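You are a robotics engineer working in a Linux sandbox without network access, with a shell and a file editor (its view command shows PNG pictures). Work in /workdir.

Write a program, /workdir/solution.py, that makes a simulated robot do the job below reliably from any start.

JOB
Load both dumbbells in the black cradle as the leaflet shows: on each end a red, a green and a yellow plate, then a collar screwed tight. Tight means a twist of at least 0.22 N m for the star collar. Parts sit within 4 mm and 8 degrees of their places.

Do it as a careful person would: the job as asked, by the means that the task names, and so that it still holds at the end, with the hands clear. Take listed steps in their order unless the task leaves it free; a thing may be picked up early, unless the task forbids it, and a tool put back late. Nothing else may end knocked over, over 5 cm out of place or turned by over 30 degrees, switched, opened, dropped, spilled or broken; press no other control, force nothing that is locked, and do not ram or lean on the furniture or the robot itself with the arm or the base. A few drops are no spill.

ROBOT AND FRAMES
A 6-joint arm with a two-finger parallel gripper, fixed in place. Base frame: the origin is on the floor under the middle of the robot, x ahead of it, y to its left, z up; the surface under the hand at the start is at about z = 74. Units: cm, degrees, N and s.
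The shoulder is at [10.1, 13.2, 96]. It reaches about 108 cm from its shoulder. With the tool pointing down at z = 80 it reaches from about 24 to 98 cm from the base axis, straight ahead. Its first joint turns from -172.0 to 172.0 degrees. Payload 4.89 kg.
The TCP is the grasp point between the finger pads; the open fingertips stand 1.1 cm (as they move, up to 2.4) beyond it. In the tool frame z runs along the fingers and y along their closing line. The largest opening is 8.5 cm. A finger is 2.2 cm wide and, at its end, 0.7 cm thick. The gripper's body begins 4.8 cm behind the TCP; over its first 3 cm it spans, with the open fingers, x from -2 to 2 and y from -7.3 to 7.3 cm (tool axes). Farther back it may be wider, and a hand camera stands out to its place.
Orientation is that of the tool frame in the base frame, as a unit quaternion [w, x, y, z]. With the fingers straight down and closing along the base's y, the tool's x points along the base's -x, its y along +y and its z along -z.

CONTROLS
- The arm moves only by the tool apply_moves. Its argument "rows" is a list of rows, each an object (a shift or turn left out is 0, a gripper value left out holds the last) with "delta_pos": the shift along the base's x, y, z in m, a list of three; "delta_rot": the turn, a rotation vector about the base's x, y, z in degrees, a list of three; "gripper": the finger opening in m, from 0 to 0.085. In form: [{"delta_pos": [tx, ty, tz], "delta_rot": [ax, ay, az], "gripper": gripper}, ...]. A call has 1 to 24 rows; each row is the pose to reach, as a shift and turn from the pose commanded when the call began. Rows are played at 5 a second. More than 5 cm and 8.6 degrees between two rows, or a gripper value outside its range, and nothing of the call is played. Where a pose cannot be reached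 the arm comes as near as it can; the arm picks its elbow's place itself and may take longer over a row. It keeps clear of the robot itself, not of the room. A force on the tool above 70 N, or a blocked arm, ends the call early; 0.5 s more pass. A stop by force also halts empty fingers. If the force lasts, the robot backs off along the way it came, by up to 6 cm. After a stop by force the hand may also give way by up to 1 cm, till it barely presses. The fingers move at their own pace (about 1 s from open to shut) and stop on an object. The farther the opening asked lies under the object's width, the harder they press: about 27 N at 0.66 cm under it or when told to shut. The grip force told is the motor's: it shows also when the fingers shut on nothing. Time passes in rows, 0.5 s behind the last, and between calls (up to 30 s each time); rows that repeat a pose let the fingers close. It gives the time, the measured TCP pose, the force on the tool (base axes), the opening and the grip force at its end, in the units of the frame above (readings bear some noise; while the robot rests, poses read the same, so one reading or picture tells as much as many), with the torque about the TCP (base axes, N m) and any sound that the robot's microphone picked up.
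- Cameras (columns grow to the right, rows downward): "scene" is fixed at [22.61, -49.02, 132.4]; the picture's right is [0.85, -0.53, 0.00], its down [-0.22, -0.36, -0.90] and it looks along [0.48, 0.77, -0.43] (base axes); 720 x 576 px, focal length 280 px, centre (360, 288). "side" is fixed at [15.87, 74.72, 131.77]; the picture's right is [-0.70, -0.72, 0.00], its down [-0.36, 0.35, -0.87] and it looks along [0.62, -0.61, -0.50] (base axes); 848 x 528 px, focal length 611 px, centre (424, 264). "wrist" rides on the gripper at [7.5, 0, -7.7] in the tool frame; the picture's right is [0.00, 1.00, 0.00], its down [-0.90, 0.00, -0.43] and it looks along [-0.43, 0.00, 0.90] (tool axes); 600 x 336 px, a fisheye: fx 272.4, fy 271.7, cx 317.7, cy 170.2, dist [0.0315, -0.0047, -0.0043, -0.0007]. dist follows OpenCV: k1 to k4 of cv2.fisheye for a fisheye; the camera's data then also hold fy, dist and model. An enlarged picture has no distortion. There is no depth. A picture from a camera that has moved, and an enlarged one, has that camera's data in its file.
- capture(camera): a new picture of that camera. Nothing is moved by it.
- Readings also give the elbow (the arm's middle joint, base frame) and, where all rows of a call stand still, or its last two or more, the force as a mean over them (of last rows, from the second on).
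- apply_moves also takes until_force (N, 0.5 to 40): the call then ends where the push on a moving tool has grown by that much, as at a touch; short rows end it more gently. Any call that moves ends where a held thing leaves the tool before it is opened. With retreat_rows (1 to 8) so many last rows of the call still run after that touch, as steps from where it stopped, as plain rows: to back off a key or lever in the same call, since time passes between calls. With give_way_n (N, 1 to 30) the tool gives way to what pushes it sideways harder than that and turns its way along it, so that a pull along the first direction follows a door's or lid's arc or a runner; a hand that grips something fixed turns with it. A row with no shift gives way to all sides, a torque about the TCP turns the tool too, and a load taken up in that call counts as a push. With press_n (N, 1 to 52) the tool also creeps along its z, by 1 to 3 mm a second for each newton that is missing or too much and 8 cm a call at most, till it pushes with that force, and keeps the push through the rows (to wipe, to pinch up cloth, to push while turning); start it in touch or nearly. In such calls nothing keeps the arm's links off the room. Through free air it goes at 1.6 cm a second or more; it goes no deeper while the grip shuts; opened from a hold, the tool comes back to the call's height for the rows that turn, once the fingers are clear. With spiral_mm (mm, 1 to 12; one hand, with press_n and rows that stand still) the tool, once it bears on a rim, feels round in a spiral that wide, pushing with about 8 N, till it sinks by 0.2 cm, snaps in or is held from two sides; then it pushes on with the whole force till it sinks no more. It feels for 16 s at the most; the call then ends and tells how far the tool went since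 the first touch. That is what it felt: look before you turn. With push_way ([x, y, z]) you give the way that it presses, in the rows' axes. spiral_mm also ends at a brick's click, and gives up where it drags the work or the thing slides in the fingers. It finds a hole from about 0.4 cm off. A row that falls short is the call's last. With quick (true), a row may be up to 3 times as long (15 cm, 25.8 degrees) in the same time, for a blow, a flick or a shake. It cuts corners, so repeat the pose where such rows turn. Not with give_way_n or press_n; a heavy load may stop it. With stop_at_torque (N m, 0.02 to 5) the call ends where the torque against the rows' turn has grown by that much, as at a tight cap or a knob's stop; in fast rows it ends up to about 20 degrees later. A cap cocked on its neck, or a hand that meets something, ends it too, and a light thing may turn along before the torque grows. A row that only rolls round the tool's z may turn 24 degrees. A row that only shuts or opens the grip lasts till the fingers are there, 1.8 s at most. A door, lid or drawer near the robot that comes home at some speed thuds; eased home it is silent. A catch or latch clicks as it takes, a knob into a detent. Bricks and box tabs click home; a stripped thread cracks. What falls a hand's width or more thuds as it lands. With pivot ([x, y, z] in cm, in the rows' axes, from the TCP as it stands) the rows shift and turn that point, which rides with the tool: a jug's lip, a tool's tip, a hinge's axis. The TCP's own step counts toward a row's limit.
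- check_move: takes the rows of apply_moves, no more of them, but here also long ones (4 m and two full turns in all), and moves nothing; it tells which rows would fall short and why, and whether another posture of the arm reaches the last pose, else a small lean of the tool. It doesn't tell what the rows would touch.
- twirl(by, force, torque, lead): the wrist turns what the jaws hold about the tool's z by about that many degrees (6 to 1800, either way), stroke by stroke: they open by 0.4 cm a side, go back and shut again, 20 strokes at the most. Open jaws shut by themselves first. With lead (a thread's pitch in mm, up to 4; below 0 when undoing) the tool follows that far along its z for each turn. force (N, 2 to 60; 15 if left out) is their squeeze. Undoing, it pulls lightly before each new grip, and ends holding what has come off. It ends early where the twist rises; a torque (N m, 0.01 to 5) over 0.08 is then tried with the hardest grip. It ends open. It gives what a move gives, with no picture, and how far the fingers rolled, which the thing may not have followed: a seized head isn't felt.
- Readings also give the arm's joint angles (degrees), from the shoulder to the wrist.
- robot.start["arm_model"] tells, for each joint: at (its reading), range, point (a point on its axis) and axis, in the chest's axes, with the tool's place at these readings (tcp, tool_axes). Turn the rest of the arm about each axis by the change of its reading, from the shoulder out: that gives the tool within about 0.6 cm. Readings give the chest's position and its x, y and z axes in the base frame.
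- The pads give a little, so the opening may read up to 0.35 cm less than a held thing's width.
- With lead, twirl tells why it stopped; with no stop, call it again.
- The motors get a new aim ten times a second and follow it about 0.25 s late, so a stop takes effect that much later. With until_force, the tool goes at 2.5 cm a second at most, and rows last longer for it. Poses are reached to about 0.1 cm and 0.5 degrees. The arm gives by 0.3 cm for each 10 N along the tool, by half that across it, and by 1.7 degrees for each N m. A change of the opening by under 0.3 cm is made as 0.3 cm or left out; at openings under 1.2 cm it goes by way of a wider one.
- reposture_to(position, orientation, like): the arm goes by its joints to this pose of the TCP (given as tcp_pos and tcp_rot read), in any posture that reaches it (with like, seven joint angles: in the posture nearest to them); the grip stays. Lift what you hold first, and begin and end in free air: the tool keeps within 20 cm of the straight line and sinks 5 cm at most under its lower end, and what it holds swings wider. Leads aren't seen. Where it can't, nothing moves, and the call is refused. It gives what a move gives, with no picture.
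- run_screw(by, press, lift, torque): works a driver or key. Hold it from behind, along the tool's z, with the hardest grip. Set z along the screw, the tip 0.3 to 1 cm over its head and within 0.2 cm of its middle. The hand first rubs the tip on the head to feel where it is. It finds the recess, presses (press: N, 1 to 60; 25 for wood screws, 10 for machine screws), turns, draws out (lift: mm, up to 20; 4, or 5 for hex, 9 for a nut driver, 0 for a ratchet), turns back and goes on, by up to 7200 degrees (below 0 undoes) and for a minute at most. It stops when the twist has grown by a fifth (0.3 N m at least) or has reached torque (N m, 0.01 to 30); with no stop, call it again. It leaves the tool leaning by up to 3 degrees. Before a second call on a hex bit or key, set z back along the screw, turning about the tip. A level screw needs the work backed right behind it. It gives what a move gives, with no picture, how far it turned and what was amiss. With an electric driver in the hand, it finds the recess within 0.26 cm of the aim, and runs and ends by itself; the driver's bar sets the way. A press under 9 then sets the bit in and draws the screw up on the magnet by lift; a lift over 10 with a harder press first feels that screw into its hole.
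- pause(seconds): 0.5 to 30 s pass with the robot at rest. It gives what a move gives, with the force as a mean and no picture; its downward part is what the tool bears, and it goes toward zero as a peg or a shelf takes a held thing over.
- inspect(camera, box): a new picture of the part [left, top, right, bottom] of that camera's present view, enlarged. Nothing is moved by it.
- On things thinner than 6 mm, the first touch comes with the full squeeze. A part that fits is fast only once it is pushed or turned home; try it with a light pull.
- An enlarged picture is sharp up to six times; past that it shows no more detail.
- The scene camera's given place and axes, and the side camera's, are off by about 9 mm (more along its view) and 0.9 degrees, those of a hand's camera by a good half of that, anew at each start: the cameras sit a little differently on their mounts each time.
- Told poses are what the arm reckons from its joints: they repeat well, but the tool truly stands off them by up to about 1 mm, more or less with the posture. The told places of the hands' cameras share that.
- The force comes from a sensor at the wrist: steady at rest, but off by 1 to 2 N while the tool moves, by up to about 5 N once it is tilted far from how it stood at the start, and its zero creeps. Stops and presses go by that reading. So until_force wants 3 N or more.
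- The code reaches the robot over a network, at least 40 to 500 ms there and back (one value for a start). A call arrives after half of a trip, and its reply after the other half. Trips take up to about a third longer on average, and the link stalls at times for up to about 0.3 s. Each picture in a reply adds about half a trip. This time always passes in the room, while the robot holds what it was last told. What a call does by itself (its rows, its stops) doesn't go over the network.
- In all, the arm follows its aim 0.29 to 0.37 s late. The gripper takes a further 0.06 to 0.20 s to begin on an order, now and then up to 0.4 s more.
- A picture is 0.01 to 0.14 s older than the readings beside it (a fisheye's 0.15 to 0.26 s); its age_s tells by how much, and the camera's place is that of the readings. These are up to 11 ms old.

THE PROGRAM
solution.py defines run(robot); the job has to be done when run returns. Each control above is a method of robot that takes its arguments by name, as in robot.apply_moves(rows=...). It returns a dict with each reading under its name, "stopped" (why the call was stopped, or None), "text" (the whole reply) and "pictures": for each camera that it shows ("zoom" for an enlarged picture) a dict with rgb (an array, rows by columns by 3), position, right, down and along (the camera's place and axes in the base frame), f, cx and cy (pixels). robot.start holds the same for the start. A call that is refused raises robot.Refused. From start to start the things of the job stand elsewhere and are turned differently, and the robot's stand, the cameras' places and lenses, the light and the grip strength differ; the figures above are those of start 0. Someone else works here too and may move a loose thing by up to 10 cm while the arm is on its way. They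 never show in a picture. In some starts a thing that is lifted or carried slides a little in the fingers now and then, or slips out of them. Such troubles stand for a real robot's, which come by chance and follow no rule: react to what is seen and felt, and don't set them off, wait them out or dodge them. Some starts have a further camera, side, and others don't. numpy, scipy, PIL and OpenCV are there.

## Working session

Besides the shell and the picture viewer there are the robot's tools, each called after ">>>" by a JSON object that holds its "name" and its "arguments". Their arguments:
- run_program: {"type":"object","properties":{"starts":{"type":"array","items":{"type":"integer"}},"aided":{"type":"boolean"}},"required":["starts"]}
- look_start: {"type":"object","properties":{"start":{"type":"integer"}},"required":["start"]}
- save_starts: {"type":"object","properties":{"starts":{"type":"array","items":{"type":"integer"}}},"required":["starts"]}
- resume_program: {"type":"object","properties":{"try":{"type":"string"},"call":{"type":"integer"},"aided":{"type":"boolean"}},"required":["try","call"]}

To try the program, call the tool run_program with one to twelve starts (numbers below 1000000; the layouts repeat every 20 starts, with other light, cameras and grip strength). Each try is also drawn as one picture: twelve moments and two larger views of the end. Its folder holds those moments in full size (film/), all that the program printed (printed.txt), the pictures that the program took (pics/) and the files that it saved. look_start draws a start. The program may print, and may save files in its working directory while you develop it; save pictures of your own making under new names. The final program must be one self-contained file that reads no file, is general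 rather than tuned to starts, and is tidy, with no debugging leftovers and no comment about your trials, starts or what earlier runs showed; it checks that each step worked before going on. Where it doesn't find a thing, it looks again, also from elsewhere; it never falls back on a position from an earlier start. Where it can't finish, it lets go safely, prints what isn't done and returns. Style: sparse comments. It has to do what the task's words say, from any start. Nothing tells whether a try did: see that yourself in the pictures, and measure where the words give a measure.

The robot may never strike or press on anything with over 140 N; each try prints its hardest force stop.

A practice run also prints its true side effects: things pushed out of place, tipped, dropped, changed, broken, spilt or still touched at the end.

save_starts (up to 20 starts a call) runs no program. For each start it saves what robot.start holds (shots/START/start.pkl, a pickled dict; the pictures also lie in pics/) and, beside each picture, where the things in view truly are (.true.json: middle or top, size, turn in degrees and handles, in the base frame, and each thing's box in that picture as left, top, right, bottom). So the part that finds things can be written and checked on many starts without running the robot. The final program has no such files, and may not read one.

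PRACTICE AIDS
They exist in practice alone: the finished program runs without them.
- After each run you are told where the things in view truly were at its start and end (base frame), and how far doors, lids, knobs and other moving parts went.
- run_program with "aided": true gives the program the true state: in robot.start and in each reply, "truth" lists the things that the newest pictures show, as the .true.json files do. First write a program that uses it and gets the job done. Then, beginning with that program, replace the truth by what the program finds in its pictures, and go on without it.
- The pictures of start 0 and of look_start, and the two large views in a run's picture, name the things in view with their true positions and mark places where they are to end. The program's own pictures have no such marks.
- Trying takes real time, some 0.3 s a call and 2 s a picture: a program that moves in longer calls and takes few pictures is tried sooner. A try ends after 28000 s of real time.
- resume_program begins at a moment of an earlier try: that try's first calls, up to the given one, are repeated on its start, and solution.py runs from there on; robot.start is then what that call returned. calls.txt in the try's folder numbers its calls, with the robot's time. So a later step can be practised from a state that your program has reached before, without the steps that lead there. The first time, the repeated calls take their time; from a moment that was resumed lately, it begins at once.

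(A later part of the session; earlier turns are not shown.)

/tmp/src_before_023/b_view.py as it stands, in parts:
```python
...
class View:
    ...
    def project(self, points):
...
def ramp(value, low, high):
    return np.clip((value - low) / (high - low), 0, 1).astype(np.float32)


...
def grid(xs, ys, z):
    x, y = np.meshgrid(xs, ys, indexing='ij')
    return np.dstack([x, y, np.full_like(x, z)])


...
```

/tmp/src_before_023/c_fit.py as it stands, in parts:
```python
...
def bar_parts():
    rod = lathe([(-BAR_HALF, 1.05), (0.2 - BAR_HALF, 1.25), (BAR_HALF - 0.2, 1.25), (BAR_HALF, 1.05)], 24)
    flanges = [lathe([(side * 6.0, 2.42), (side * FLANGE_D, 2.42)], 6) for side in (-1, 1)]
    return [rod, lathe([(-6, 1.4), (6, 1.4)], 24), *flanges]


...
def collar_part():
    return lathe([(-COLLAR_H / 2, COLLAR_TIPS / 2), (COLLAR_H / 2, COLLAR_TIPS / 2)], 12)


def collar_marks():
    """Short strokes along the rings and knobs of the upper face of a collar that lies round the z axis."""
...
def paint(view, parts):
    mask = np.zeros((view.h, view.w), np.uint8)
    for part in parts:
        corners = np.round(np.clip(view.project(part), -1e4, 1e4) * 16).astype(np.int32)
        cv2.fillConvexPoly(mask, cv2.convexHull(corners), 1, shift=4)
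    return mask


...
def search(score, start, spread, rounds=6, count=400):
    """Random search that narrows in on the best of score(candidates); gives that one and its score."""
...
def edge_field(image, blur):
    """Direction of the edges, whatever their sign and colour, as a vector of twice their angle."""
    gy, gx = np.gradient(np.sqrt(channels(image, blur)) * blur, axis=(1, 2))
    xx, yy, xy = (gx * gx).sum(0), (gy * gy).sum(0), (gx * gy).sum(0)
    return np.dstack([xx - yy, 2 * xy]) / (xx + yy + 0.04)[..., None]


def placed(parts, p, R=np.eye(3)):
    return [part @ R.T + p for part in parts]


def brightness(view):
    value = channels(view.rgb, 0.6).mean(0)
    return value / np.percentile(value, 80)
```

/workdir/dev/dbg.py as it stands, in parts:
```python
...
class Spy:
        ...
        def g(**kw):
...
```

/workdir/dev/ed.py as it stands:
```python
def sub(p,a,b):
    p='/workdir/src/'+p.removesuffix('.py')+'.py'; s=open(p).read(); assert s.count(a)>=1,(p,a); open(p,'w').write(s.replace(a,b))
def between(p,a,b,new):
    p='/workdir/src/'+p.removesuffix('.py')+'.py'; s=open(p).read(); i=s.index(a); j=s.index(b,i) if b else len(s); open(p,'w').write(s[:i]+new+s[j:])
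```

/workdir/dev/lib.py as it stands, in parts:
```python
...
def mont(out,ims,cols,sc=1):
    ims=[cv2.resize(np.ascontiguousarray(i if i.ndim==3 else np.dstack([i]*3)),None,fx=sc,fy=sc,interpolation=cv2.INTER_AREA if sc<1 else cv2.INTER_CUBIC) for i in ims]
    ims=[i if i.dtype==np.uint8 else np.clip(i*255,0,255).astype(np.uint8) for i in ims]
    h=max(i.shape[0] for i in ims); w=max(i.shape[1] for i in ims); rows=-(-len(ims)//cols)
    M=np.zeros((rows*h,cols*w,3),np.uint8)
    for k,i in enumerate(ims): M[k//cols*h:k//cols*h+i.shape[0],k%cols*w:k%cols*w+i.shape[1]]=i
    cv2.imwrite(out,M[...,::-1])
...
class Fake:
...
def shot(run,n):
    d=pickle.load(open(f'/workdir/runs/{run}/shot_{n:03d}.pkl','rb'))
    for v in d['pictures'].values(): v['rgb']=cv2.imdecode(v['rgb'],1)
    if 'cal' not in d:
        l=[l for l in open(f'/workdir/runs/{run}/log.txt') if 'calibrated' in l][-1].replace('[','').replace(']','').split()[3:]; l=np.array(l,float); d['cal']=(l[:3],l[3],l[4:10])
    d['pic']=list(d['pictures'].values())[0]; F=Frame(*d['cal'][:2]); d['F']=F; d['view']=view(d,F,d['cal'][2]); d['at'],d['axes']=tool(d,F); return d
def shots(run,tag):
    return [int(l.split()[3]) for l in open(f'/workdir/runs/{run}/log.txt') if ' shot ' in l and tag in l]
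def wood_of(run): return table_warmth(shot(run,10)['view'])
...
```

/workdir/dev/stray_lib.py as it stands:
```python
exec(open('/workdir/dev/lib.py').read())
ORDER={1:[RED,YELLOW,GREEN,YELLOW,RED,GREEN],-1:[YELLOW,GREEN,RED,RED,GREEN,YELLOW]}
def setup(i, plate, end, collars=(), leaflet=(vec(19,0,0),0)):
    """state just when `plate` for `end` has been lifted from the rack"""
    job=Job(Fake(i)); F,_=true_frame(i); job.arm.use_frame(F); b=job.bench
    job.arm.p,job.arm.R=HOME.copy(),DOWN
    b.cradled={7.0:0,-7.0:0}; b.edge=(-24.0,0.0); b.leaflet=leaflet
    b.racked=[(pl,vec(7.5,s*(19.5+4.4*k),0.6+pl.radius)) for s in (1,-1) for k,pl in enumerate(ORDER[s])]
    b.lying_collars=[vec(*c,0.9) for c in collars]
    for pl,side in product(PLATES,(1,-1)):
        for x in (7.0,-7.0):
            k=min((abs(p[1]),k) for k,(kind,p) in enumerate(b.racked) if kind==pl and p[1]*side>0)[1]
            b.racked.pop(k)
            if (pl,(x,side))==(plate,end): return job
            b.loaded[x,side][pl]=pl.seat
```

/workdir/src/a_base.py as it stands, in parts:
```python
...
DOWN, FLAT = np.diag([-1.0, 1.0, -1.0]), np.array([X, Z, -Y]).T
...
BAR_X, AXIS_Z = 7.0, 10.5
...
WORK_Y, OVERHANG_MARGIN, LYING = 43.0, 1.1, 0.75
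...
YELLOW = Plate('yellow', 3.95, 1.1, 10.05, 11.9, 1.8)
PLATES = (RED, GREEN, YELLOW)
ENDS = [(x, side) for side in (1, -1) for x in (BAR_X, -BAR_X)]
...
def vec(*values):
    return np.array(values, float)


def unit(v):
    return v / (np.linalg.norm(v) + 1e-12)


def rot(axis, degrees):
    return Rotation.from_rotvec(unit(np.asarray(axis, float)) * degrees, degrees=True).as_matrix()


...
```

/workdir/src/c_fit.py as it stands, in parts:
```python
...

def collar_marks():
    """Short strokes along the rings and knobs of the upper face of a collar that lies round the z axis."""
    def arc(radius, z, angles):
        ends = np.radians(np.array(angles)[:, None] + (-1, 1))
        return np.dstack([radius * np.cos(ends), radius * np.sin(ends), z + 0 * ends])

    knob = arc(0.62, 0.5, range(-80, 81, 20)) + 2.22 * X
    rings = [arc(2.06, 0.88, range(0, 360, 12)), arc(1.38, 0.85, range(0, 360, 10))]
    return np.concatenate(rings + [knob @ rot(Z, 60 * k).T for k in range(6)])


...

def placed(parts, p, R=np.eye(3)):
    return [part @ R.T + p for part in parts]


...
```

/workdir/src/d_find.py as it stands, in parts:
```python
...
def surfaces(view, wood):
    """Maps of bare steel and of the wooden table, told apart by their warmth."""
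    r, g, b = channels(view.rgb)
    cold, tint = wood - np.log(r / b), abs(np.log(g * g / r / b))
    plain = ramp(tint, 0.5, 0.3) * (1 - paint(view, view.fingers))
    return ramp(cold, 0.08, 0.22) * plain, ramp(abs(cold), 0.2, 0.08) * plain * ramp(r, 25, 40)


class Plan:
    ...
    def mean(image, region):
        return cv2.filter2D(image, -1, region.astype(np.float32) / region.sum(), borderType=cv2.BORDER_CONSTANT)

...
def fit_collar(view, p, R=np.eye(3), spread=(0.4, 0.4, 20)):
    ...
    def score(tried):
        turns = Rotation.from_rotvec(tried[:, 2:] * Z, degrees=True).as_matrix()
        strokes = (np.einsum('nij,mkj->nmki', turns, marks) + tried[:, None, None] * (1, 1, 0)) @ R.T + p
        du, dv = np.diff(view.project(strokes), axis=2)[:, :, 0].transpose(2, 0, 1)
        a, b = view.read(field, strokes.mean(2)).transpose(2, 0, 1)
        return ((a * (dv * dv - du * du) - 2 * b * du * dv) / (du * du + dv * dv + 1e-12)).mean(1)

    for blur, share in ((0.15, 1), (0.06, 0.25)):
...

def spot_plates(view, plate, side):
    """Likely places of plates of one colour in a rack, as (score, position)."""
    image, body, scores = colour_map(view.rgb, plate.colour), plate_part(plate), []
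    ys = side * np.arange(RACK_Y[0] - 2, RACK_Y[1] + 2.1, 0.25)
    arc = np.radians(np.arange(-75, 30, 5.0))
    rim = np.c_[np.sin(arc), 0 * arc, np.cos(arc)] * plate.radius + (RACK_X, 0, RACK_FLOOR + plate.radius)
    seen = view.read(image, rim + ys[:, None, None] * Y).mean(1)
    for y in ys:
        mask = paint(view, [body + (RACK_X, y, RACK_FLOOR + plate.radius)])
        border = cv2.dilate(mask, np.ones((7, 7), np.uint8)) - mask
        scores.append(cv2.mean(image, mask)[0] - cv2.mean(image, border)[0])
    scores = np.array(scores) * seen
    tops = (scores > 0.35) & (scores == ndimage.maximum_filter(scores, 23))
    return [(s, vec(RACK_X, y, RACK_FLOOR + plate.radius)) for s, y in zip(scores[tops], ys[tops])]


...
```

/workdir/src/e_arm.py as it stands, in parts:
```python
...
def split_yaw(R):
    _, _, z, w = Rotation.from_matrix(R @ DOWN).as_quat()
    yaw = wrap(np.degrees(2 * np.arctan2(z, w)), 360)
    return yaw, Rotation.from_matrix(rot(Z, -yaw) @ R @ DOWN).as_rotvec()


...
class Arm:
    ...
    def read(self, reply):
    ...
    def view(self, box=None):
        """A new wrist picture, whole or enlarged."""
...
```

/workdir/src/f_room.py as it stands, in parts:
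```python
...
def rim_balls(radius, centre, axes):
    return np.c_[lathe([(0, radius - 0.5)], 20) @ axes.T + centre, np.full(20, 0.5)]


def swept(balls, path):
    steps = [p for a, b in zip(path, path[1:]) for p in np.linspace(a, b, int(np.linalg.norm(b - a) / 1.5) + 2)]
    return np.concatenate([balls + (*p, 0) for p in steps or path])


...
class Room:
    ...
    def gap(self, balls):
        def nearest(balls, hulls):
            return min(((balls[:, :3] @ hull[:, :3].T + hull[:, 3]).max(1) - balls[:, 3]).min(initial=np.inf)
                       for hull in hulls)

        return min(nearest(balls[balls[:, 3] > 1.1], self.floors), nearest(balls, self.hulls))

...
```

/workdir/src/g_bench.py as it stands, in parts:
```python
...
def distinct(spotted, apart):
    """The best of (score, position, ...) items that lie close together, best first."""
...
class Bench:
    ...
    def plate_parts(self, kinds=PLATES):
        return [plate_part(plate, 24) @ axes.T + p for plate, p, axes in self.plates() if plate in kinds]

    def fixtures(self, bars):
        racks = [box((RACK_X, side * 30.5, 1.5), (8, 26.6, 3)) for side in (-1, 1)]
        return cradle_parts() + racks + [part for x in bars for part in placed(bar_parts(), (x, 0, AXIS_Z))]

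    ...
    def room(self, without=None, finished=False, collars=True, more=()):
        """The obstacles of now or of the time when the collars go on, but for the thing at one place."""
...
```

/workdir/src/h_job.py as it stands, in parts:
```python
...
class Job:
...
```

View /workdir/pics/m.png

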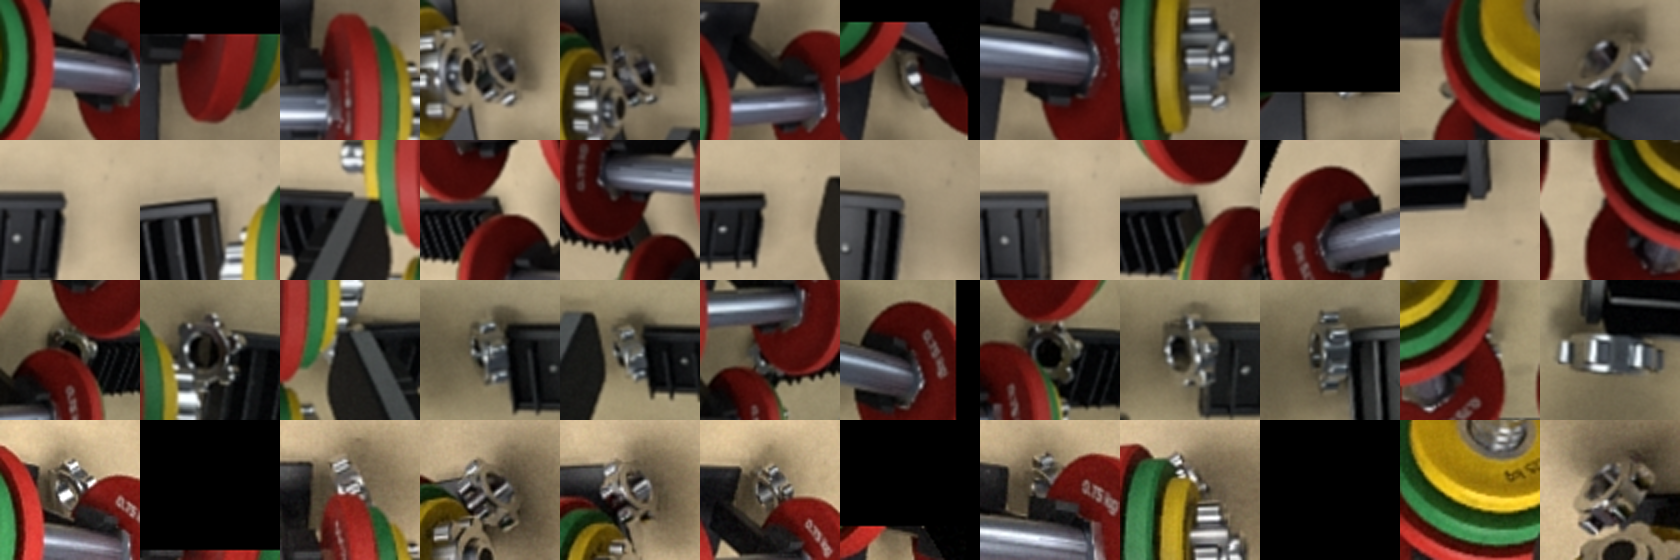

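```bash
cd /workdir && grep "stock" runs/043_start206/log.txt | tail -1; grep "stock" runs/043_start218/log.txt | tail -1; grep "edge, leaf" runs/043_start2{06,18}/log.txt; cat > /tmp/p1.py <<'EOF'
exec(open('/workdir/dev/stray_lib.py').read())
def ax(n): return Rotation.align_vectors([n],[Y])[0].as_matrix()
for i,c,n in ((6,(6.41,-17.72,3.03),(-0.01,0.61,0.79)),(18,(6.98,-12,3.69),(-0.01,-0.85,0.52)),(6,(7.61,12.25,3.43),(-0.02,0.77,0.64))):
    job=setup(i,YELLOW,(7.0,int(np.sign(c[1])))); c=vec(*c); A=ax(vec(*n)); room=job.bench.room(c,collars=False)
    rim=rim_balls(YELLOW.radius,c+0.2*Z,A); print('---',i,c,'gap0',room.gap(rim))
    for a in range(0,360,30): print(a,[round(room.gap(swept(rim,[0.3*rot(Z,a)@X*L,rot(Z,a)@X*L])),2) for L in (4,7,10)],end=' | ')
    print()
    for f,args in ((job.plan_drag,(room,c,A,YELLOW.radius,YELLOW.thick)),(job.plan_roll,(room,YELLOW,c,A))):
        t=time.time()
        try: g,s=f(*args); print(f.__name__,g.p,split_yaw(g.R),s,time.time()-t)
        except Trouble as e: print(f.__name__,e,time.time()-t)
EOF
python3 /tmp/p1.py
```

```text
1185 2399.3 stock () ((0.79 [-4.89 -27.93 0.90] -30.45) (0.79 [-16.94 -10.02 0.90] -29.98) (0.61 [-16.17 11.94 0.90] 30.38) (0.59 [-15.96 36.02 0.90] -28.59))
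1198 2211.4 stock () ((0.80 [-15.55 -9.36 0.90] 1.34) (0.80 [-3.21 -20.33 0.90] -10.72) (0.75 [-17.05 8.97 0.90] 32.61) (0.66 [-15.95 -28.07 0.90] 0.73))
runs/043_start206/log.txt:  22   40.4 edge, leaflet (-24.05 0.00) ([21.25 -5.00 0.00] 2.00)
runs/043_start218/log.txt:  22   36.1 edge, leaflet (-24.05 0.00) ([18.25 -9.50 0.00] 4.00)
--- 6 [  6.41 -17.72   3.03] gap0 -0.25302049484610567
0 [np.float64(-0.29), np.float64(-0.29), np.float64(-0.29)] | 30 [np.float64(-0.29), np.float64(-0.0), np.float64(0.37)] | 60 [np.float64(-0.02), np.float64(0.37), np.float64(0.09)] | 90 [np.float64(0.15), np.float64(0.37), np.float64(-1.07)] | 120 [np.float64(0.05), np.float64(0.4), np.float64(0.09)] | 150 [np.float64(-0.25), np.float64(0.06), np.float64(0.4)] | 180 [np.float64(-0.25), np.float64(-0.25), np.float64(-0.25)] | 210 [np.float64(-1.39), np.float64(-1.5), np.float64(-1.5)] | 240 [np.float64(-1.97), np.float64(-1.97), np.float64(-1.97)] | 270 [np.float64(-1.97), np.float64(-1.97), np.float64(-1.97)] | 300 [np.float64(-1.99), np.float64(-1.99), np.float64(-1.99)] | 330 [np.float64(-1.44), np.float64(-1.72), np.float64(-1.73)] | 
plan_drag a part lies where the hand has no room 0.685326099395752
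plan_roll a plate stands where the hand has no room 0.01708674430847168
--- 18 [  6.98 -12.     3.69] gap0 0.1996878417703556
0 [np.float64(0.2), np.float64(0.2), np.float64(-0.27)] | 30 [np.float64(-1.1), np.float64(-1.09), np.float64(-1.1)] | 60 [np.float64(-1.18), np.float64(-1.22), np.float64(-1.1)] | 90 [np.float64(-1.1), np.float64(-0.94), np.float64(-1.18)] | 120 [np.float64(-1.15), np.float64(-1.12), np.float64(-1.1)] | 150 [np.float64(-1.06), np.float64(-1.14), np.float64(-1.08)] | 180 [np.float64(0.2), np.float64(0.2), np.float64(0.2)] | 210 [np.float64(0.8), np.float64(-0.04), np.float64(0.07)] | 240 [np.float64(-0.56), np.float64(-1.92), np.float64(-1.92)] | 270 [np.float64(-1.1), np.float64(-1.94), np.float64(-1.94)] | 300 [np.float64(-0.56), np.float64(-1.94), np.float64(-1.94)] | 330 [np.float64(0.8), np.float64(-0.28), np.float64(-0.38)] | 
plan_drag [  6.47 -12.89   4.76] (np.float64(-119.99999999987995), array([ 0.  ,  0.84, -0.  ])) [-8.66 -5.    0.  ] 0.9578683376312256
plan_roll [ 11.88 -13.07   5.08] (np.float64(-92.67333093693543), array([ 0.08,  0.84, -0.  ])) [-15.     0.18   0.  ] 2.8819212913513184
--- 6 [ 7.61 12.25  3.43] gap0 0.04519465330581873
0 [np.float64(0.05), np.float64(0.08), np.float64(-0.92)] | 30 [np.float64(0.25), np.float64(-0.48), np.float64(-0.46)] | 60 [np.float64(-1.22), np.float64(-1.97), np.float64(-1.97)] | 90 [np.float64(-1.61), np.float64(-2.0), np.float64(-2.0)] | 120 [np.float64(-1.22), np.float64(-2.0), np.float64(-2.0)] | 150 [np.float64(0.25), np.float64(-0.56), np.float64(-0.57)] | 180 [np.float64(0.05), np.float64(0.05), np.float64(0.05)] | 210 [np.float64(-1.09), np.float64(-1.01), np.float64(-0.99)] | 240 [np.float64(-0.99), np.float64(-1.19), np.float64(-1.21)] | 270 [np.float64(-1.17), np.float64(-0.83), np.float64(-1.13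)] | 300 [np.float64(-0.99), np.float64(-1.15), np.float64(-1.17)] | 330 [np.float64(-0.81), np.float64(-0.91), np.float64(-0.71)] | 
plan_drag [ 7.35 13.24  4.63] (np.float64(104.99999999989501), array([-0.  ,  0.84,  0.  ])) [-6.76  1.81  0.  ] 1.231086254119873
plan_roll a plate stands where the hand has no room 2.302022695541382
```

```bash
cd /workdir && cat > /tmp/v2.py <<'EOF'
exec(open('/workdir/dev/lib.py').read())
def bench_for(run,i,collared):
    job=Job(Fake(i%20)); b=job.bench; b.cradled={7.0:0,-7.0:0}
    l=[l for l in open(f'/workdir/runs/{run}/log.txt') if 'edge, leaf' in l][-1]
    import re; e=[float(x) for x in re.findall(r'-?\d+\.\d+',l)][1:]
    b.edge=tuple(e[:2]); b.leaflet=(vec(*e[2:5]),e[5]); b.wood=wood_of(run)
    b.loaded={end:{p:p.seat for p in PLATES} for end in ENDS}; b.collared=collared
    return job,b
CASES=(('043_start201',201,(-4.8,9.7,2.55),ENDS[:3]),('043_start203',203,(5,17.2,2.5),ENDS[:3]),('043_start210',210,(-10.15,9.08,2.55),ENDS[:3]))
if __name__=='__main__':
  ims=[]
  for run,i,p,col in CASES:
    job,b=bench_for(run,i,col)
    known=b.fixtures(b.cradled)+b.plate_parts()+[collar_part()+(x,s*11.5,AXIS_Z) for x,s in col]
    L=[n for n in shots(run,'survey') if n not in shots(run,'check_stacks')][-12:]
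    for n in (L[3],L[8],L[11]):
        v=shot(run,n)['view']; st,tb=surfaces(v,b.wood); k=cv2.dilate(paint(v,known+v.fingers),np.ones((5,5),np.uint8))
        ims+= [v.rgb, np.dstack([st,1-tb,k*0.6])]
  mont('/workdir/pics/m.png',ims,4,0.8)
EOF
python3 /tmp/v2.py
```

```text
(no output)
```

View /workdir/pics/m.png

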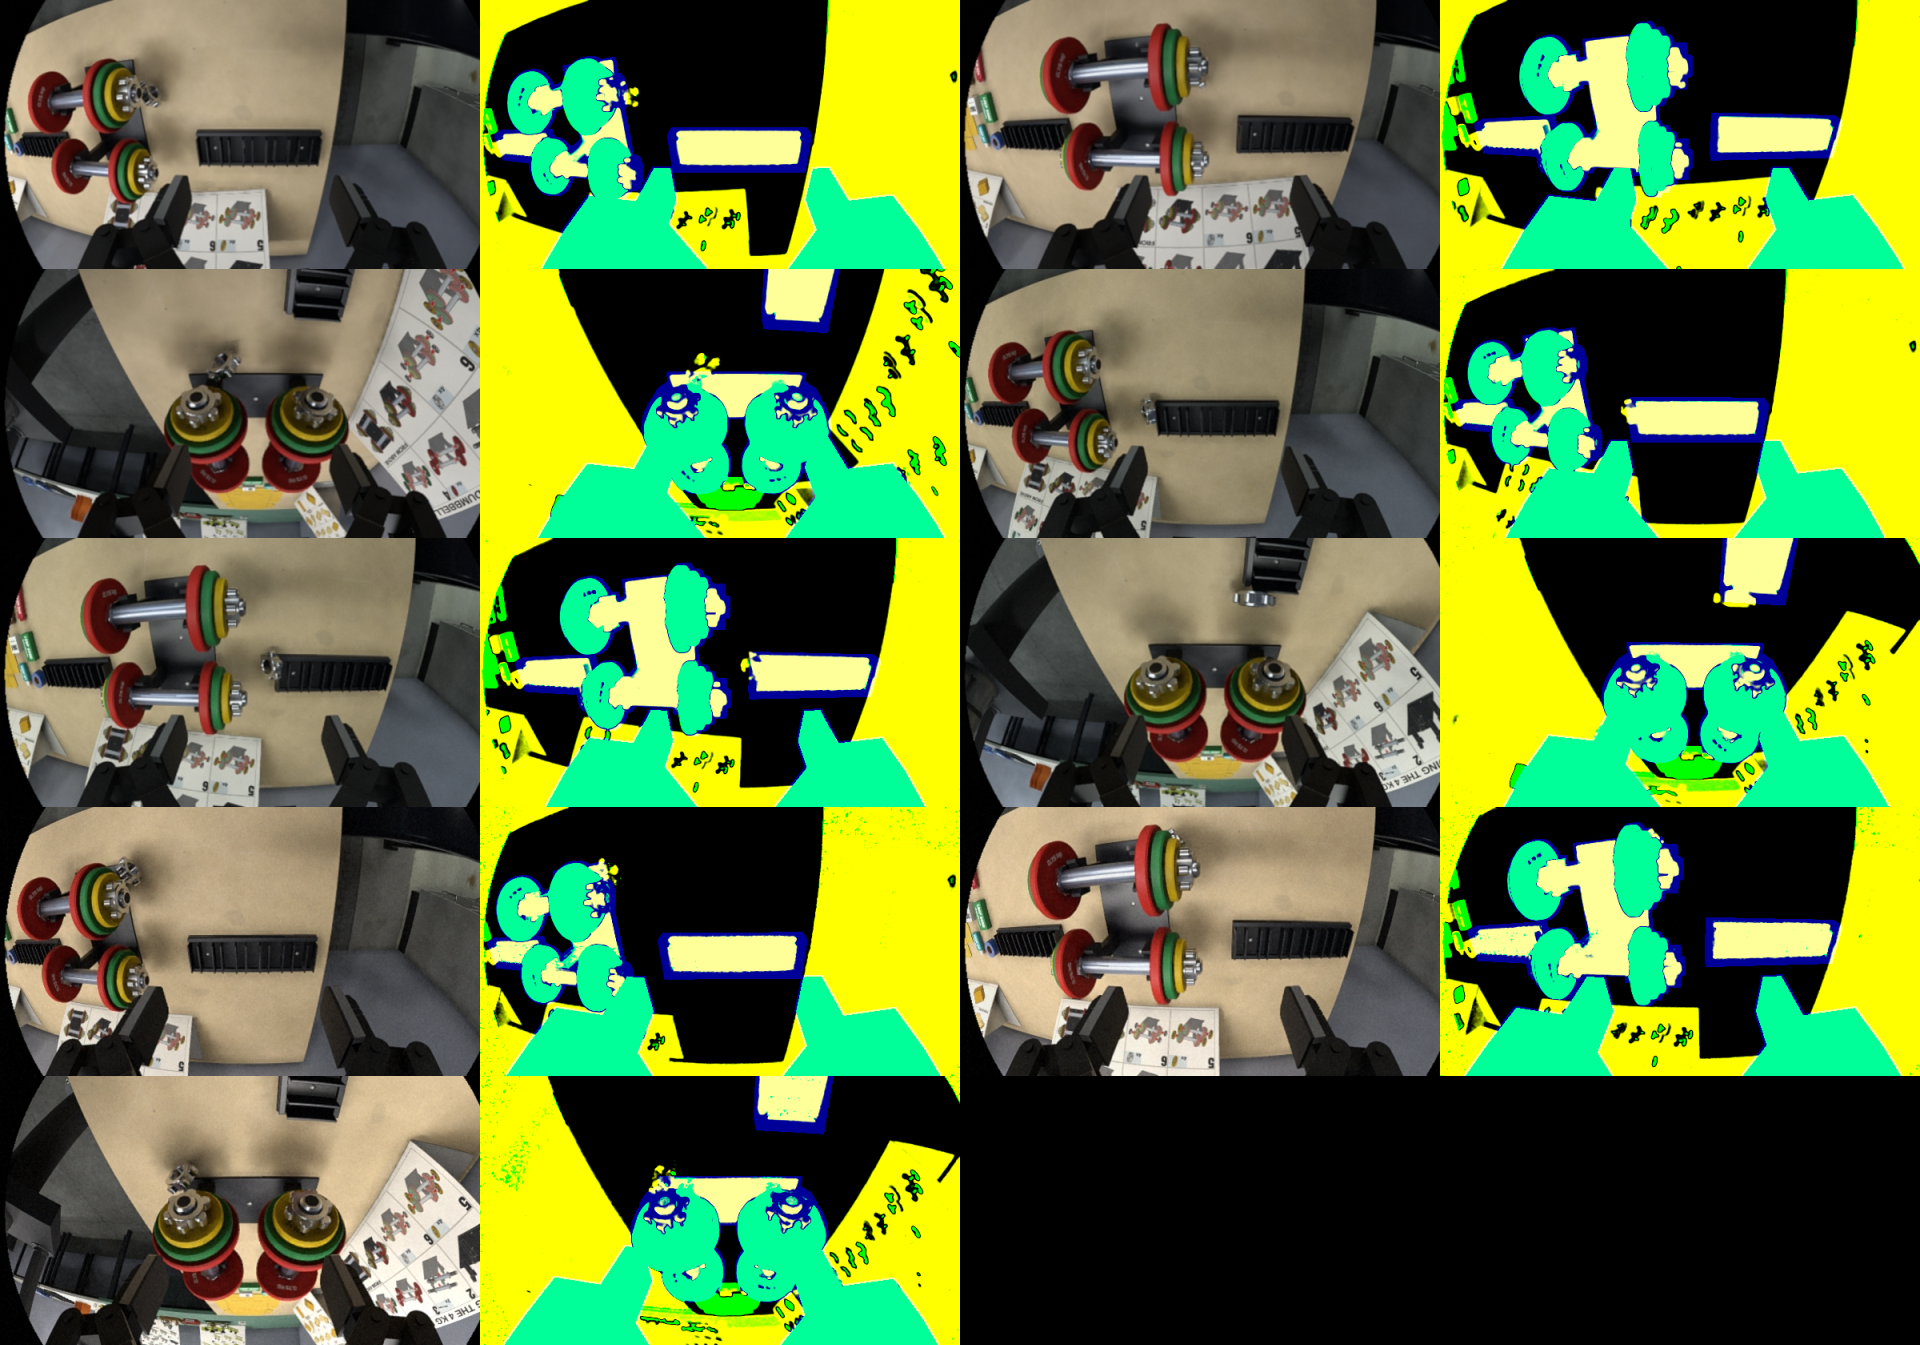

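```bash
cd /workdir && cat > /tmp/v3.py <<'EOF'
__name__='x'
exec(open('/tmp/v2.py').read())
def glitter(view, known):
    corners = np.sqrt(cv2.cornerMinEigenVal(brightness(view).astype(np.float32), 7).clip(0))
    return ramp(corners, 0.025, 0.07) * (1 - cv2.dilate(paint(view, [*known,*view.fingers]), np.ones((9, 9), np.uint8)))
ims=[]
for run,i,p,col in CASES:
    job,b=bench_for(run,i,col)
    foot,yaw=b.leaflet
    board = np.array([(x, y, z) for x, z in ((0, 0), (13.5, 27), (20, 0)) for y in (-22, 22)])
    known=[part for x in (7,-7) for part in placed(bar_parts(), (x, 0, AXIS_Z))]+b.plate_parts()+[collar_part()+(x,s*11.5,AXIS_Z) for x,s in col]+placed([board], foot, rot(Z, yaw))
    L=[n for n in shots(run,'survey') if n not in shots(run,'check_stacks')][-12:]
    V=[shot(run,n)['view'] for n in L]; G=[glitter(v,known) for v in V]
    xs,ys=np.arange(-28,26,0.5),np.arange(-50,50,0.5); cells=grid(xs,ys,2.5)
    votes=[np.sqrt(cv2.blur(v.read(g,cells),(9,9)).clip(0)) for v,g in zip(V,G)]
    best=np.sort(votes,0)[-3:].mean(0)
    tops=np.argwhere((best>0.2)&(best==ndimage.maximum_filter(best,13)))
    print(run,p,sorted([(round(float(best[i,j]),2),float(xs[i]),float(ys[j])) for i,j in tops if abs(ys[j])<43],reverse=True)[:8])
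    ims+=[G[3],G[11],cv2.resize(best,None,fx=3,fy=3)]
mont('/workdir/pics/m.png',ims,3,0.8)
EOF
python3 /tmp/v3.py
```

```text
043_start201 (-4.8, 9.7, 2.55) [(0.74, 3.5, 41.5), (0.73, 10.5, 40.5), (0.71, -4.5, 10.5), (0.66, 10.5, 34.5), (0.6, 10.5, 25.5), (0.58, 9.0, 20.5), (0.58, 9.0, -21.0), (0.54, 5.0, -20.5)]
043_start203 (5, 17.2, 2.5) [(0.87, 5.0, 17.0), (0.78, 10.5, 40.5), (0.75, 3.5, 41.5), (0.5, -25.0, 20.0), (0.42, 8.5, 0.5), (0.42, 8.0, 0.5), (0.42, 7.5, 0.5), (0.41, -10.0, -5.5)]
043_start210 (-10.15, 9.08, 2.55) [(0.83, -10.5, 8.5), (0.82, 10.5, 39.5), (0.76, 3.5, 41.5), (0.64, 9.0, 22.5), (0.64, 9.0, -21.5), (0.41, 8.5, 0.0), (0.41, 8.0, 0.0), (0.41, 7.5, 0.0)]
```

View /workdir/pics/m.png

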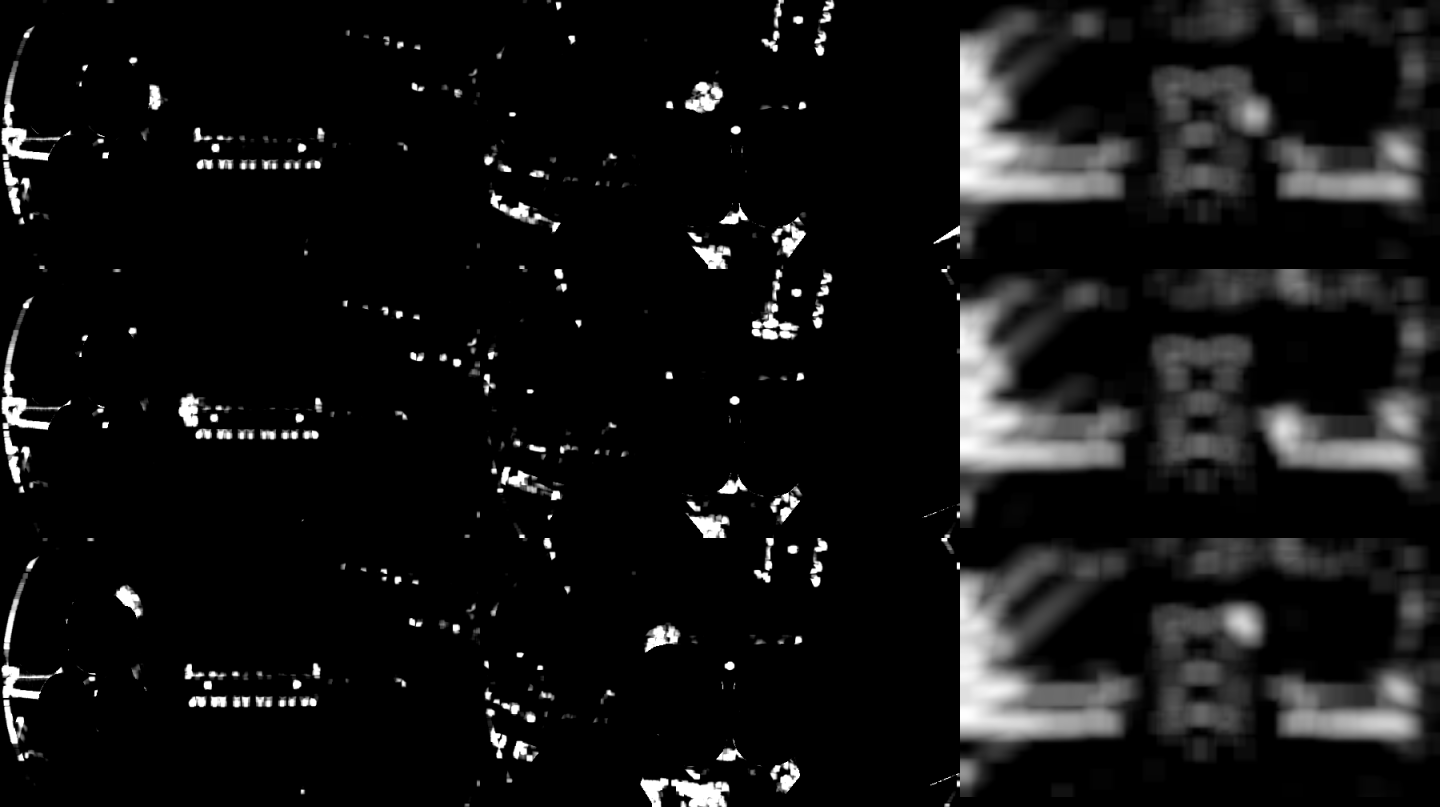

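```bash
cd /workdir && cat > /tmp/e3.py <<'EOF'
exec(open('/workdir/dev/ed.py').read())
sub('c_fit','''def placed(parts''','''def alignment(view, field, strokes):
    """For each set of short strokes, how well they lie along the edges of a view."""
    du, dv = np.diff(view.project(strokes), axis=2)[:, :, 0].transpose(2, 0, 1)
    a, b = view.read(field, strokes.mean(2)).transpose(2, 0, 1)
    return ((a * (dv * dv - du * du) - 2 * b * du * dv) / (du * du + dv * dv + 1e-12)).mean(1)


def placed(parts''')
sub('d_find','''        strokes = (np.einsum('nij,mkj->nmki', turns, marks) + tried[:, None, None] * (1, 1, 0)) @ R.T + p
        du, dv = np.diff(view.project(strokes), axis=2)[:, :, 0].transpose(2, 0, 1)
        a, b = view.read(field, strokes.mean(2)).transpose(2, 0, 1)
        return ((a * (dv * dv - du * du) - 2 * b * du * dv) / (du * du + dv * dv + 1e-12)).mean(1)
''','''        strokes = np.einsum('nij,mkj->nmki', turns, marks) + tried[:, None, None] * (1, 1, 0)
        return alignment(view, field, strokes @ R.T + p)
''')
sub('d_find','''def spot_plates(view''','''def spot_glitter(views, cover):
    """Places where the views agree on many small highlights, as (score, position)."""
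    cells, votes = grid(np.arange(-23, 26, 0.5), np.arange(-WORK_Y, WORK_Y, 0.5), 2.5), []
    for view in views:
        corners = np.sqrt(cv2.cornerMinEigenVal(brightness(view).astype(np.float32), 7).clip(0))
        taken = cv2.dilate(paint(view, [*cover, *view.fingers]), np.ones((9, 9), np.uint8))
        votes.append(np.sqrt(cv2.blur(view.read(ramp(corners, 0.025, 0.07) * (1 - taken), cells), (9, 9)).clip(0)))
    best = np.sort(votes, 0)[-3:].mean(0)
    return [(best[i, j], cells[i, j]) for i, j in np.argwhere((best > 0.45) & (best == ndimage.maximum_filter(best, 9)))]


def pose_collar(views, place, cover):
    """Share found, centre and axes of a collar that stands or leans near a place, by the rings on its faces."""
    rings = collar_marks(knobs=0)[::2]
    fields = [edge_field(view.rgb, 0.8) * (1 - paint(view, [*cover, *view.fingers]))[..., None] for view in views]

    def score(tried):
        turns, scores = Rotation.from_euler('xz', tried[:, 3:], degrees=True).as_matrix(), []
        faces = [np.einsum('nij,mkj->nmki', turns, rings * (1, 1, side)) + tried[:, None, None, :3] for side in (1, -1)]
        for view, field in zip(views, fields):
            facing = turns[:, :, 2] @ unit(view.place - place)
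            strokes = np.where((facing > 0)[:, None, None, None], *faces)
            scores.append(alignment(view, field, strokes) * ramp(abs(facing), 0.15, 0.45))
        return np.sort(scores, 0)[-3:].mean(0)

    x, found = max((search(score, [*place, tilt, yaw], [0.6, 0.6, 0.2, 10, 15], 7, 200)
                    for tilt in (50, 90, 130) for yaw in range(0, 180, 45)), key=lambda result: result[1])
    return found, x[:3], rot(Z, x[4]) @ rot(X, x[3]) @ FLAT


def spot_plates(view''')
sub('c_fit','def collar_marks():','def collar_marks(knobs=6):')
sub('c_fit','for k in range(6)])','for k in range(knobs)])')
EOF
python3 /tmp/e3.py; cat > /tmp/v4.py <<'EOF'
__name__='x'
exec(open('/tmp/v2.py').read())
from multiprocessing import Pool
def one(a):
    run,i,p,col,upto=a
    job,b=bench_for(run,i,col)
    foot,yaw=b.leaflet
    board = np.array([(x, y, z) for x, z in ((0, 0), (13.5, 27), (20, 0)) for y in (-22, 22)])
    known=[part for x in (7,-7) for part in placed(bar_parts(), (x, 0, AXIS_Z))]+b.plate_parts()+[collar_part()+(x,s*11.5,AXIS_Z) for x,s in col]+placed([board], foot, rot(Z, yaw))
    cs=shots(run,'check_stacks')
    L=[int(l.split()[3]) for l in open(f'/workdir/runs/{run}/log.txt') if ' shot ' in l and 'survey' in l and int(l.split()[0])<=upto]
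    L=[n for n in L if n not in cs][-12:]
    V=[shot(run,n)['view'] for n in L]; out=[f'{run} {p}']
    for s,place in distinct(spot_glitter(V,known),4)[:7]:
        t=time.time(); f,c,A=pose_collar(V,place,known); out.append(f'   {s:.2f} {place} -> {f:.2f} {c} {A[:,1]} {time.time()-t:.1f}s')
    return '\n'.join(out)
A=[c+(9999,) for c in CASES]+[('043_start201',201,(4.34,-17.84,2.54),ENDS[:2],1299),('043_start210',210,(7.08,-8.92,0),ENDS[:2],1321),('043_start210',210,(0,0,0),[],1007)]
import os; print(os.cpu_count())
for a in A: print(one(a))
EOF
python3 /tmp/v4.py
```

```text
2
043_start201 (-4.8, 9.7, 2.55)
   0.97 [  3.5 -43.    2.5] -> 0.58 [  1.17 -46.02   1.99] [ 0.11 -0.85  0.52] 2.0s
   0.87 [ 10.  -43.    2.5] -> 0.48 [  8.5  -41.28   2.08] [ 0.13 -0.97  0.21] 2.0s
   0.80 [ 3.5 42.5  2.5] -> 0.45 [ 6.06 42.22  2.89] [-0.22 -0.96  0.17] 2.0s
   0.78 [10.5 42.5  2.5] -> 0.43 [ 8.49 42.61  1.81] [-0.13 -0.97  0.2 ] 2.0s
   0.71 [-4.5 10.5  2.5] -> 0.44 [-4.8  10.57  2.81] [ 0.49 -0.87  0.06] 2.1s
   0.70 [ -6.5 -43.    2.5] -> 0.50 [  0.56 -43.27   1.8 ] [-0.01 -0.01 -1.  ] 2.1s
   0.66 [10.5 34.5  2.5] -> 0.40 [ 6.27 34.45  2.42] [ 0.26 -0.27 -0.93] 2.1s
043_start203 (5, 17.2, 2.5)
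   0.98 [  3.5 -43.    2.5] -> 0.72 [  8.54 -47.34   2.54] [-0.18 -0.05  0.98] 2.1s
   0.89 [ 10.  -43.    2.5] -> 0.47 [  8.15 -40.92   2.49] [ 0.17 -0.9   0.4 ] 2.2s
   0.87 [ 5.  17.   2.5] -> 0.50 [ 4.63 16.88  2.7 ] [ 0.08 -0.87  0.49] 2.1s
   0.82 [10.5 42.5  2.5] -> 0.47 [ 8.56 42.72  1.48] [-0.24 -0.95  0.19] 2.1s
   0.81 [ 3.5 42.5  2.5] -> 0.46 [ 6.09 42.23  3.04] [-0.2  -0.97  0.16] 2.1s
   0.72 [ -6.5 -43.    2.5] -> 0.49 [ -3.61 -45.18   2.57] [-0.   -0.85  0.52] 2.1s
   0.60 [  9.  -21.    2.5] -> 0.46 [  5.89 -20.12   3.04] [ 0.16 -0.76 -0.63] 2.1s
043_start210 (-10.15, 9.08, 2.55)
   0.97 [  3.5 -43.    2.5] -> 0.79 [  8.58 -48.23   2.69] [0.03 0.27 0.96] 2.1s
   0.89 [ 10.  -43.    2.5] -> 0.79 [  8.46 -47.88   2.74] [ 0.01  0.   -1.  ] 2.1s
   0.83 [-10.5   8.5   2.5] -> 0.43 [-10.11   9.17   2.32] [ 0.41 -0.91 -0.03] 2.1s
   0.83 [10.5 42.5  2.5] -> 0.44 [ 8.72 42.69  1.54] [-0.22 -0.95  0.24] 2.1s
   0.82 [ 3.5 42.5  2.5] -> 0.47 [ 6.01 42.68  1.81] [-0.2  -0.96  0.2 ] 2.1s
   0.65 [ -5.5 -43.    2.5] -> 0.50 [ -3.31 -47.13   3.41] [ 0.24 -0.9   0.38] 2.1s
   0.64 [  9.  -21.5   2.5] -> 0.45 [  8.26 -19.86   1.99] [ 0.11 -0.66 -0.74] 2.1s
043_start201 (4.34, -17.84, 2.54)
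   0.96 [  3.5 -43.    2.5] -> 0.58 [  1.09 -46.29   1.9 ] [ 0.1  -0.85  0.51] 2.2s
   0.94 [  5.  -17.5   2.5] -> 0.63 [  3.83 -17.34   2.32] [ 0.22  0.05 -0.97] 2.2s
   0.87 [ 10.  -43.    2.5] -> 0.48 [  8.93 -41.6    1.96] [ 0.12 -0.92  0.38] 2.2s
   0.79 [ 3.5 42.5  2.5] -> 0.47 [ 6.08 42.23  3.07] [-0.19 -0.97  0.14] 2.2s
   0.79 [10.5 42.5  2.5] -> 0.44 [ 6.51 42.4   2.52] [-0.22 -0.97  0.14] 2.2s
   0.73 [-4.5 10.5  2.5] -> 0.40 [-5.09 10.56  2.09] [-0.42  0.86  0.29] 2.3s
   0.72 [ -7.  -43.    2.5] -> 0.51 [ -3.18 -45.69   2.45] [ 0.06 -0.09  0.99] 2.4s
043_start210 (7.08, -8.92, 0)
   0.98 [  3.5 -43.    2.5] -> 0.79 [  8.76 -48.14   2.68] [-0.1   0.17  0.98] 2.4s
   0.89 [ 10.  -43.    2.5] -> 0.51 [  9.3  -43.25   1.03] [ 0.18 -0.98 -0.08] 2.3s
   0.83 [ 3.5 42.5  2.5] -> 0.48 [ 5.85 42.62  1.77] [-0.13 -0.95  0.28] 2.4s
   0.82 [-10.5   8.5   2.5] -> 0.47 [-9.95  9.44  2.64] [ 0.49 -0.86 -0.11] 2.4s
   0.82 [10.5 42.5  2.5] -> 0.46 [ 6.8  42.46  2.33] [-0.26 -0.96  0.1 ] 2.4s
   0.78 [  6.5 -10.5   2.5] -> 0.48 [  6.51 -10.08   1.88] [-0.12 -0.22 -0.97] 2.4s
   0.65 [ 10.5 -27.5   2.5] -> 0.44 [  6.18 -27.72   2.33] [-0.13  0.97 -0.18] 2.3s
043_start210 (0, 0, 0)
   0.98 [-15.5 -27.5   2.5] -> 0.60 [-16.07 -30.41   1.44] [ 0.24 -0.11  0.97] 2.3s
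   0.98 [  3.5 -43.    2.5] -> 0.79 [  8.39 -47.79   2.6 ] [ 0.   -0.01  1.  ] 2.3s
   0.89 [ 10.  -43.    2.5] -> 0.49 [  7.54 -44.23   3.57] [ 0.1  -0.16 -0.98] 2.3s
   0.89 [-16.   26.5   2.5] -> 0.64 [-15.72  27.91   1.17] [ 0.16 -0.05 -0.99] 2.3s
   0.88 [-16.5  10.5   2.5] -> 0.71 [-15.94  11.88   1.  ] [ 0.02 -0.04 -1.  ] 2.4s
   0.86 [-10.    9.    2.5] -> 0.47 [-10.     9.48   2.82] [ 0.53 -0.84 -0.14] 2.3s
   0.83 [ 3.  42.5  2.5] -> 0.45 [ 5.77 42.68  2.13] [-0.2  -0.97  0.13] 2.3s
```

```bash
cd /workdir && cat > /tmp/v5.py <<'EOF'
__name__='x'
exec(open('/tmp/v2.py').read())
def spot_glitter(views, wood, cover):
    cells, votes = grid(np.arange(-23, 26, 0.5), np.arange(-WORK_Y, WORK_Y, 0.5), 2.5), []
    for view in views:
        light = brightness(view).astype(np.float32)
        corners = ramp(np.sqrt(cv2.cornerMinEigenVal(light, 7).clip(0)), 0.025, 0.07)
        taken = cv2.dilate(paint(view, [*cover, *view.fingers]), np.ones((9, 9), np.uint8))
        shine = surfaces(view, wood)[0] * ramp(light, 0.55, 0.85) * corners * (1 - taken)
        votes.append(np.sqrt(cv2.blur(view.read(shine, cells), (9, 9)).clip(0)))
    best = np.sort(votes, 0)[-3:].mean(0)
    return [(best[i, j], cells[i, j]) for i, j in np.argwhere((best > 0.05) & (best == ndimage.maximum_filter(best, 9)))]
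def one(a):
    run,i,p,col,upto=a
    job,b=bench_for(run,i,col)
    foot,yaw=b.leaflet
    board = np.array([(x, y, z) for x, z in ((0, 0), (13.5, 27), (20, 0)) for y in (-22, 22)])
    known=[part for x in (7,-7) for part in placed(bar_parts(), (x, 0, AXIS_Z))]+b.plate_parts()+[collar_part()+(x,s*11.5,AXIS_Z) for x,s in col]+placed([board], foot, rot(Z, yaw))
    cs=shots(run,'check_stacks')
    L=[int(l.split()[3]) for l in open(f'/workdir/runs/{run}/log.txt') if ' shot ' in l and 'survey' in l and int(l.split()[0])<=upto]
    L=[n for n in L if n not in cs][-12:]
    V=[shot(run,n)['view'] for n in L]; out=[f'{run} {p}']
    for s,place in distinct(spot_glitter(V,b.wood,known),4)[:9]: out.append(f'{s:.2f} {place[:2]}')
    return '  '.join(out)
A=[c+(9999,) for c in CASES]+[('043_start201',201,(4.34,-17.84,2.54),ENDS[:2],1299),('043_start210',210,(7.08,-8.92,0),ENDS[:2],1321),('043_start210',210,(0,0,0),[],1007),('043_start203',203,(0,0,0),ENDS[:1],1238),('043_start201',201,(0,0,0),[],820)]
for a in A: print(one(a))
EOF
python3 /tmp/v5.py
```

```text
043_start201 (-4.8, 9.7, 2.55)  0.24 [-4. 10.]  0.17 [-2.  1.]  0.13 [ 7. -1.]  0.11 [  8.5 -20.5]  0.10 [  5.  -23.5]  0.10 [ 8.5 21. ]  0.09 [  5.  -40.5]  0.06 [13.  42.5]  0.06 [  8.5 -29. ]
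043_start203 (5, 17.2, 2.5)  0.43 [ 6.  16.5]  0.17 [-2.  1.]  0.12 [ 7. -1.]  0.12 [11.  42.5]  0.11 [  8.5 -22.5]  0.09 [-23.  27.]  0.09 [  5.5 -41. ]  0.07 [-23.  -24.5]  0.06 [  8.5 -27.5]
043_start210 (-10.15, 9.08, 2.55)  0.36 [-10.5   8.5]  0.17 [-1.5 -0.5]  0.14 [ 5.5 21. ]  0.12 [ 7.5 -1. ]  0.10 [  9.  -42.5]  0.10 [  8.5 -20.5]  0.10 [  3.5 -43. ]  0.09 [12.5 42.5]  0.08 [ 11.5 -25.5]
043_start201 (4.34, -17.84, 2.54)  0.44 [  4.5 -18. ]  0.25 [-4. 10.]  0.17 [-2.   0.5]  0.14 [ 7. -1.]  0.10 [ 8.5 21. ]  0.10 [  5. -41.]  0.09 [  8. -37.]  0.07 [12.5 42.5]  0.05 [  8.5 -30. ]
043_start210 (7.08, -8.92, 0)  0.34 [-10.5   8.5]  0.23 [  6.  -10.5]  0.17 [-1.5  0. ]  0.14 [ 5.5 21. ]  0.12 [ 7.5 -1. ]  0.10 [  8.5 -20.5]  0.09 [  8.5 -39.5]  0.09 [11.  42.5]  0.07 [  9.  -33.5]
043_start210 (0, 0, 0)  0.70 [-16.  -29.5]  0.65 [-16.   12.5]  0.52 [-16.  28.]  0.17 [-1.5  0. ]  0.14 [ 6. 21.]  0.14 [ 7.5 -1. ]  0.10 [  5.  -20.5]  0.10 [  8.5 -24. ]  0.10 [  4. -43.]
043_start203 (0, 0, 0)  0.79 [-16. -28.]  0.79 [-15.5 -12.5]  0.40 [ 4.5 16.5]  0.17 [-2.   0.5]  0.13 [ 7.5 -1. ]  0.13 [11.  42.5]  0.10 [  8.5 -20.5]  0.09 [  3.5 -43. ]  0.09 [-23.  27.]
043_start201 (0, 0, 0)  0.80 [-16. -29.]  0.79 [-16.  -14.5]  0.71 [-18.    0.5]  0.28 [-4. 10.]  0.17 [-2.   0.5]  0.14 [ 7.5 -1. ]  0.11 [  8.5 -20.5]  0.10 [  5.  -40.5]  0.10 [  5. -23.]
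```

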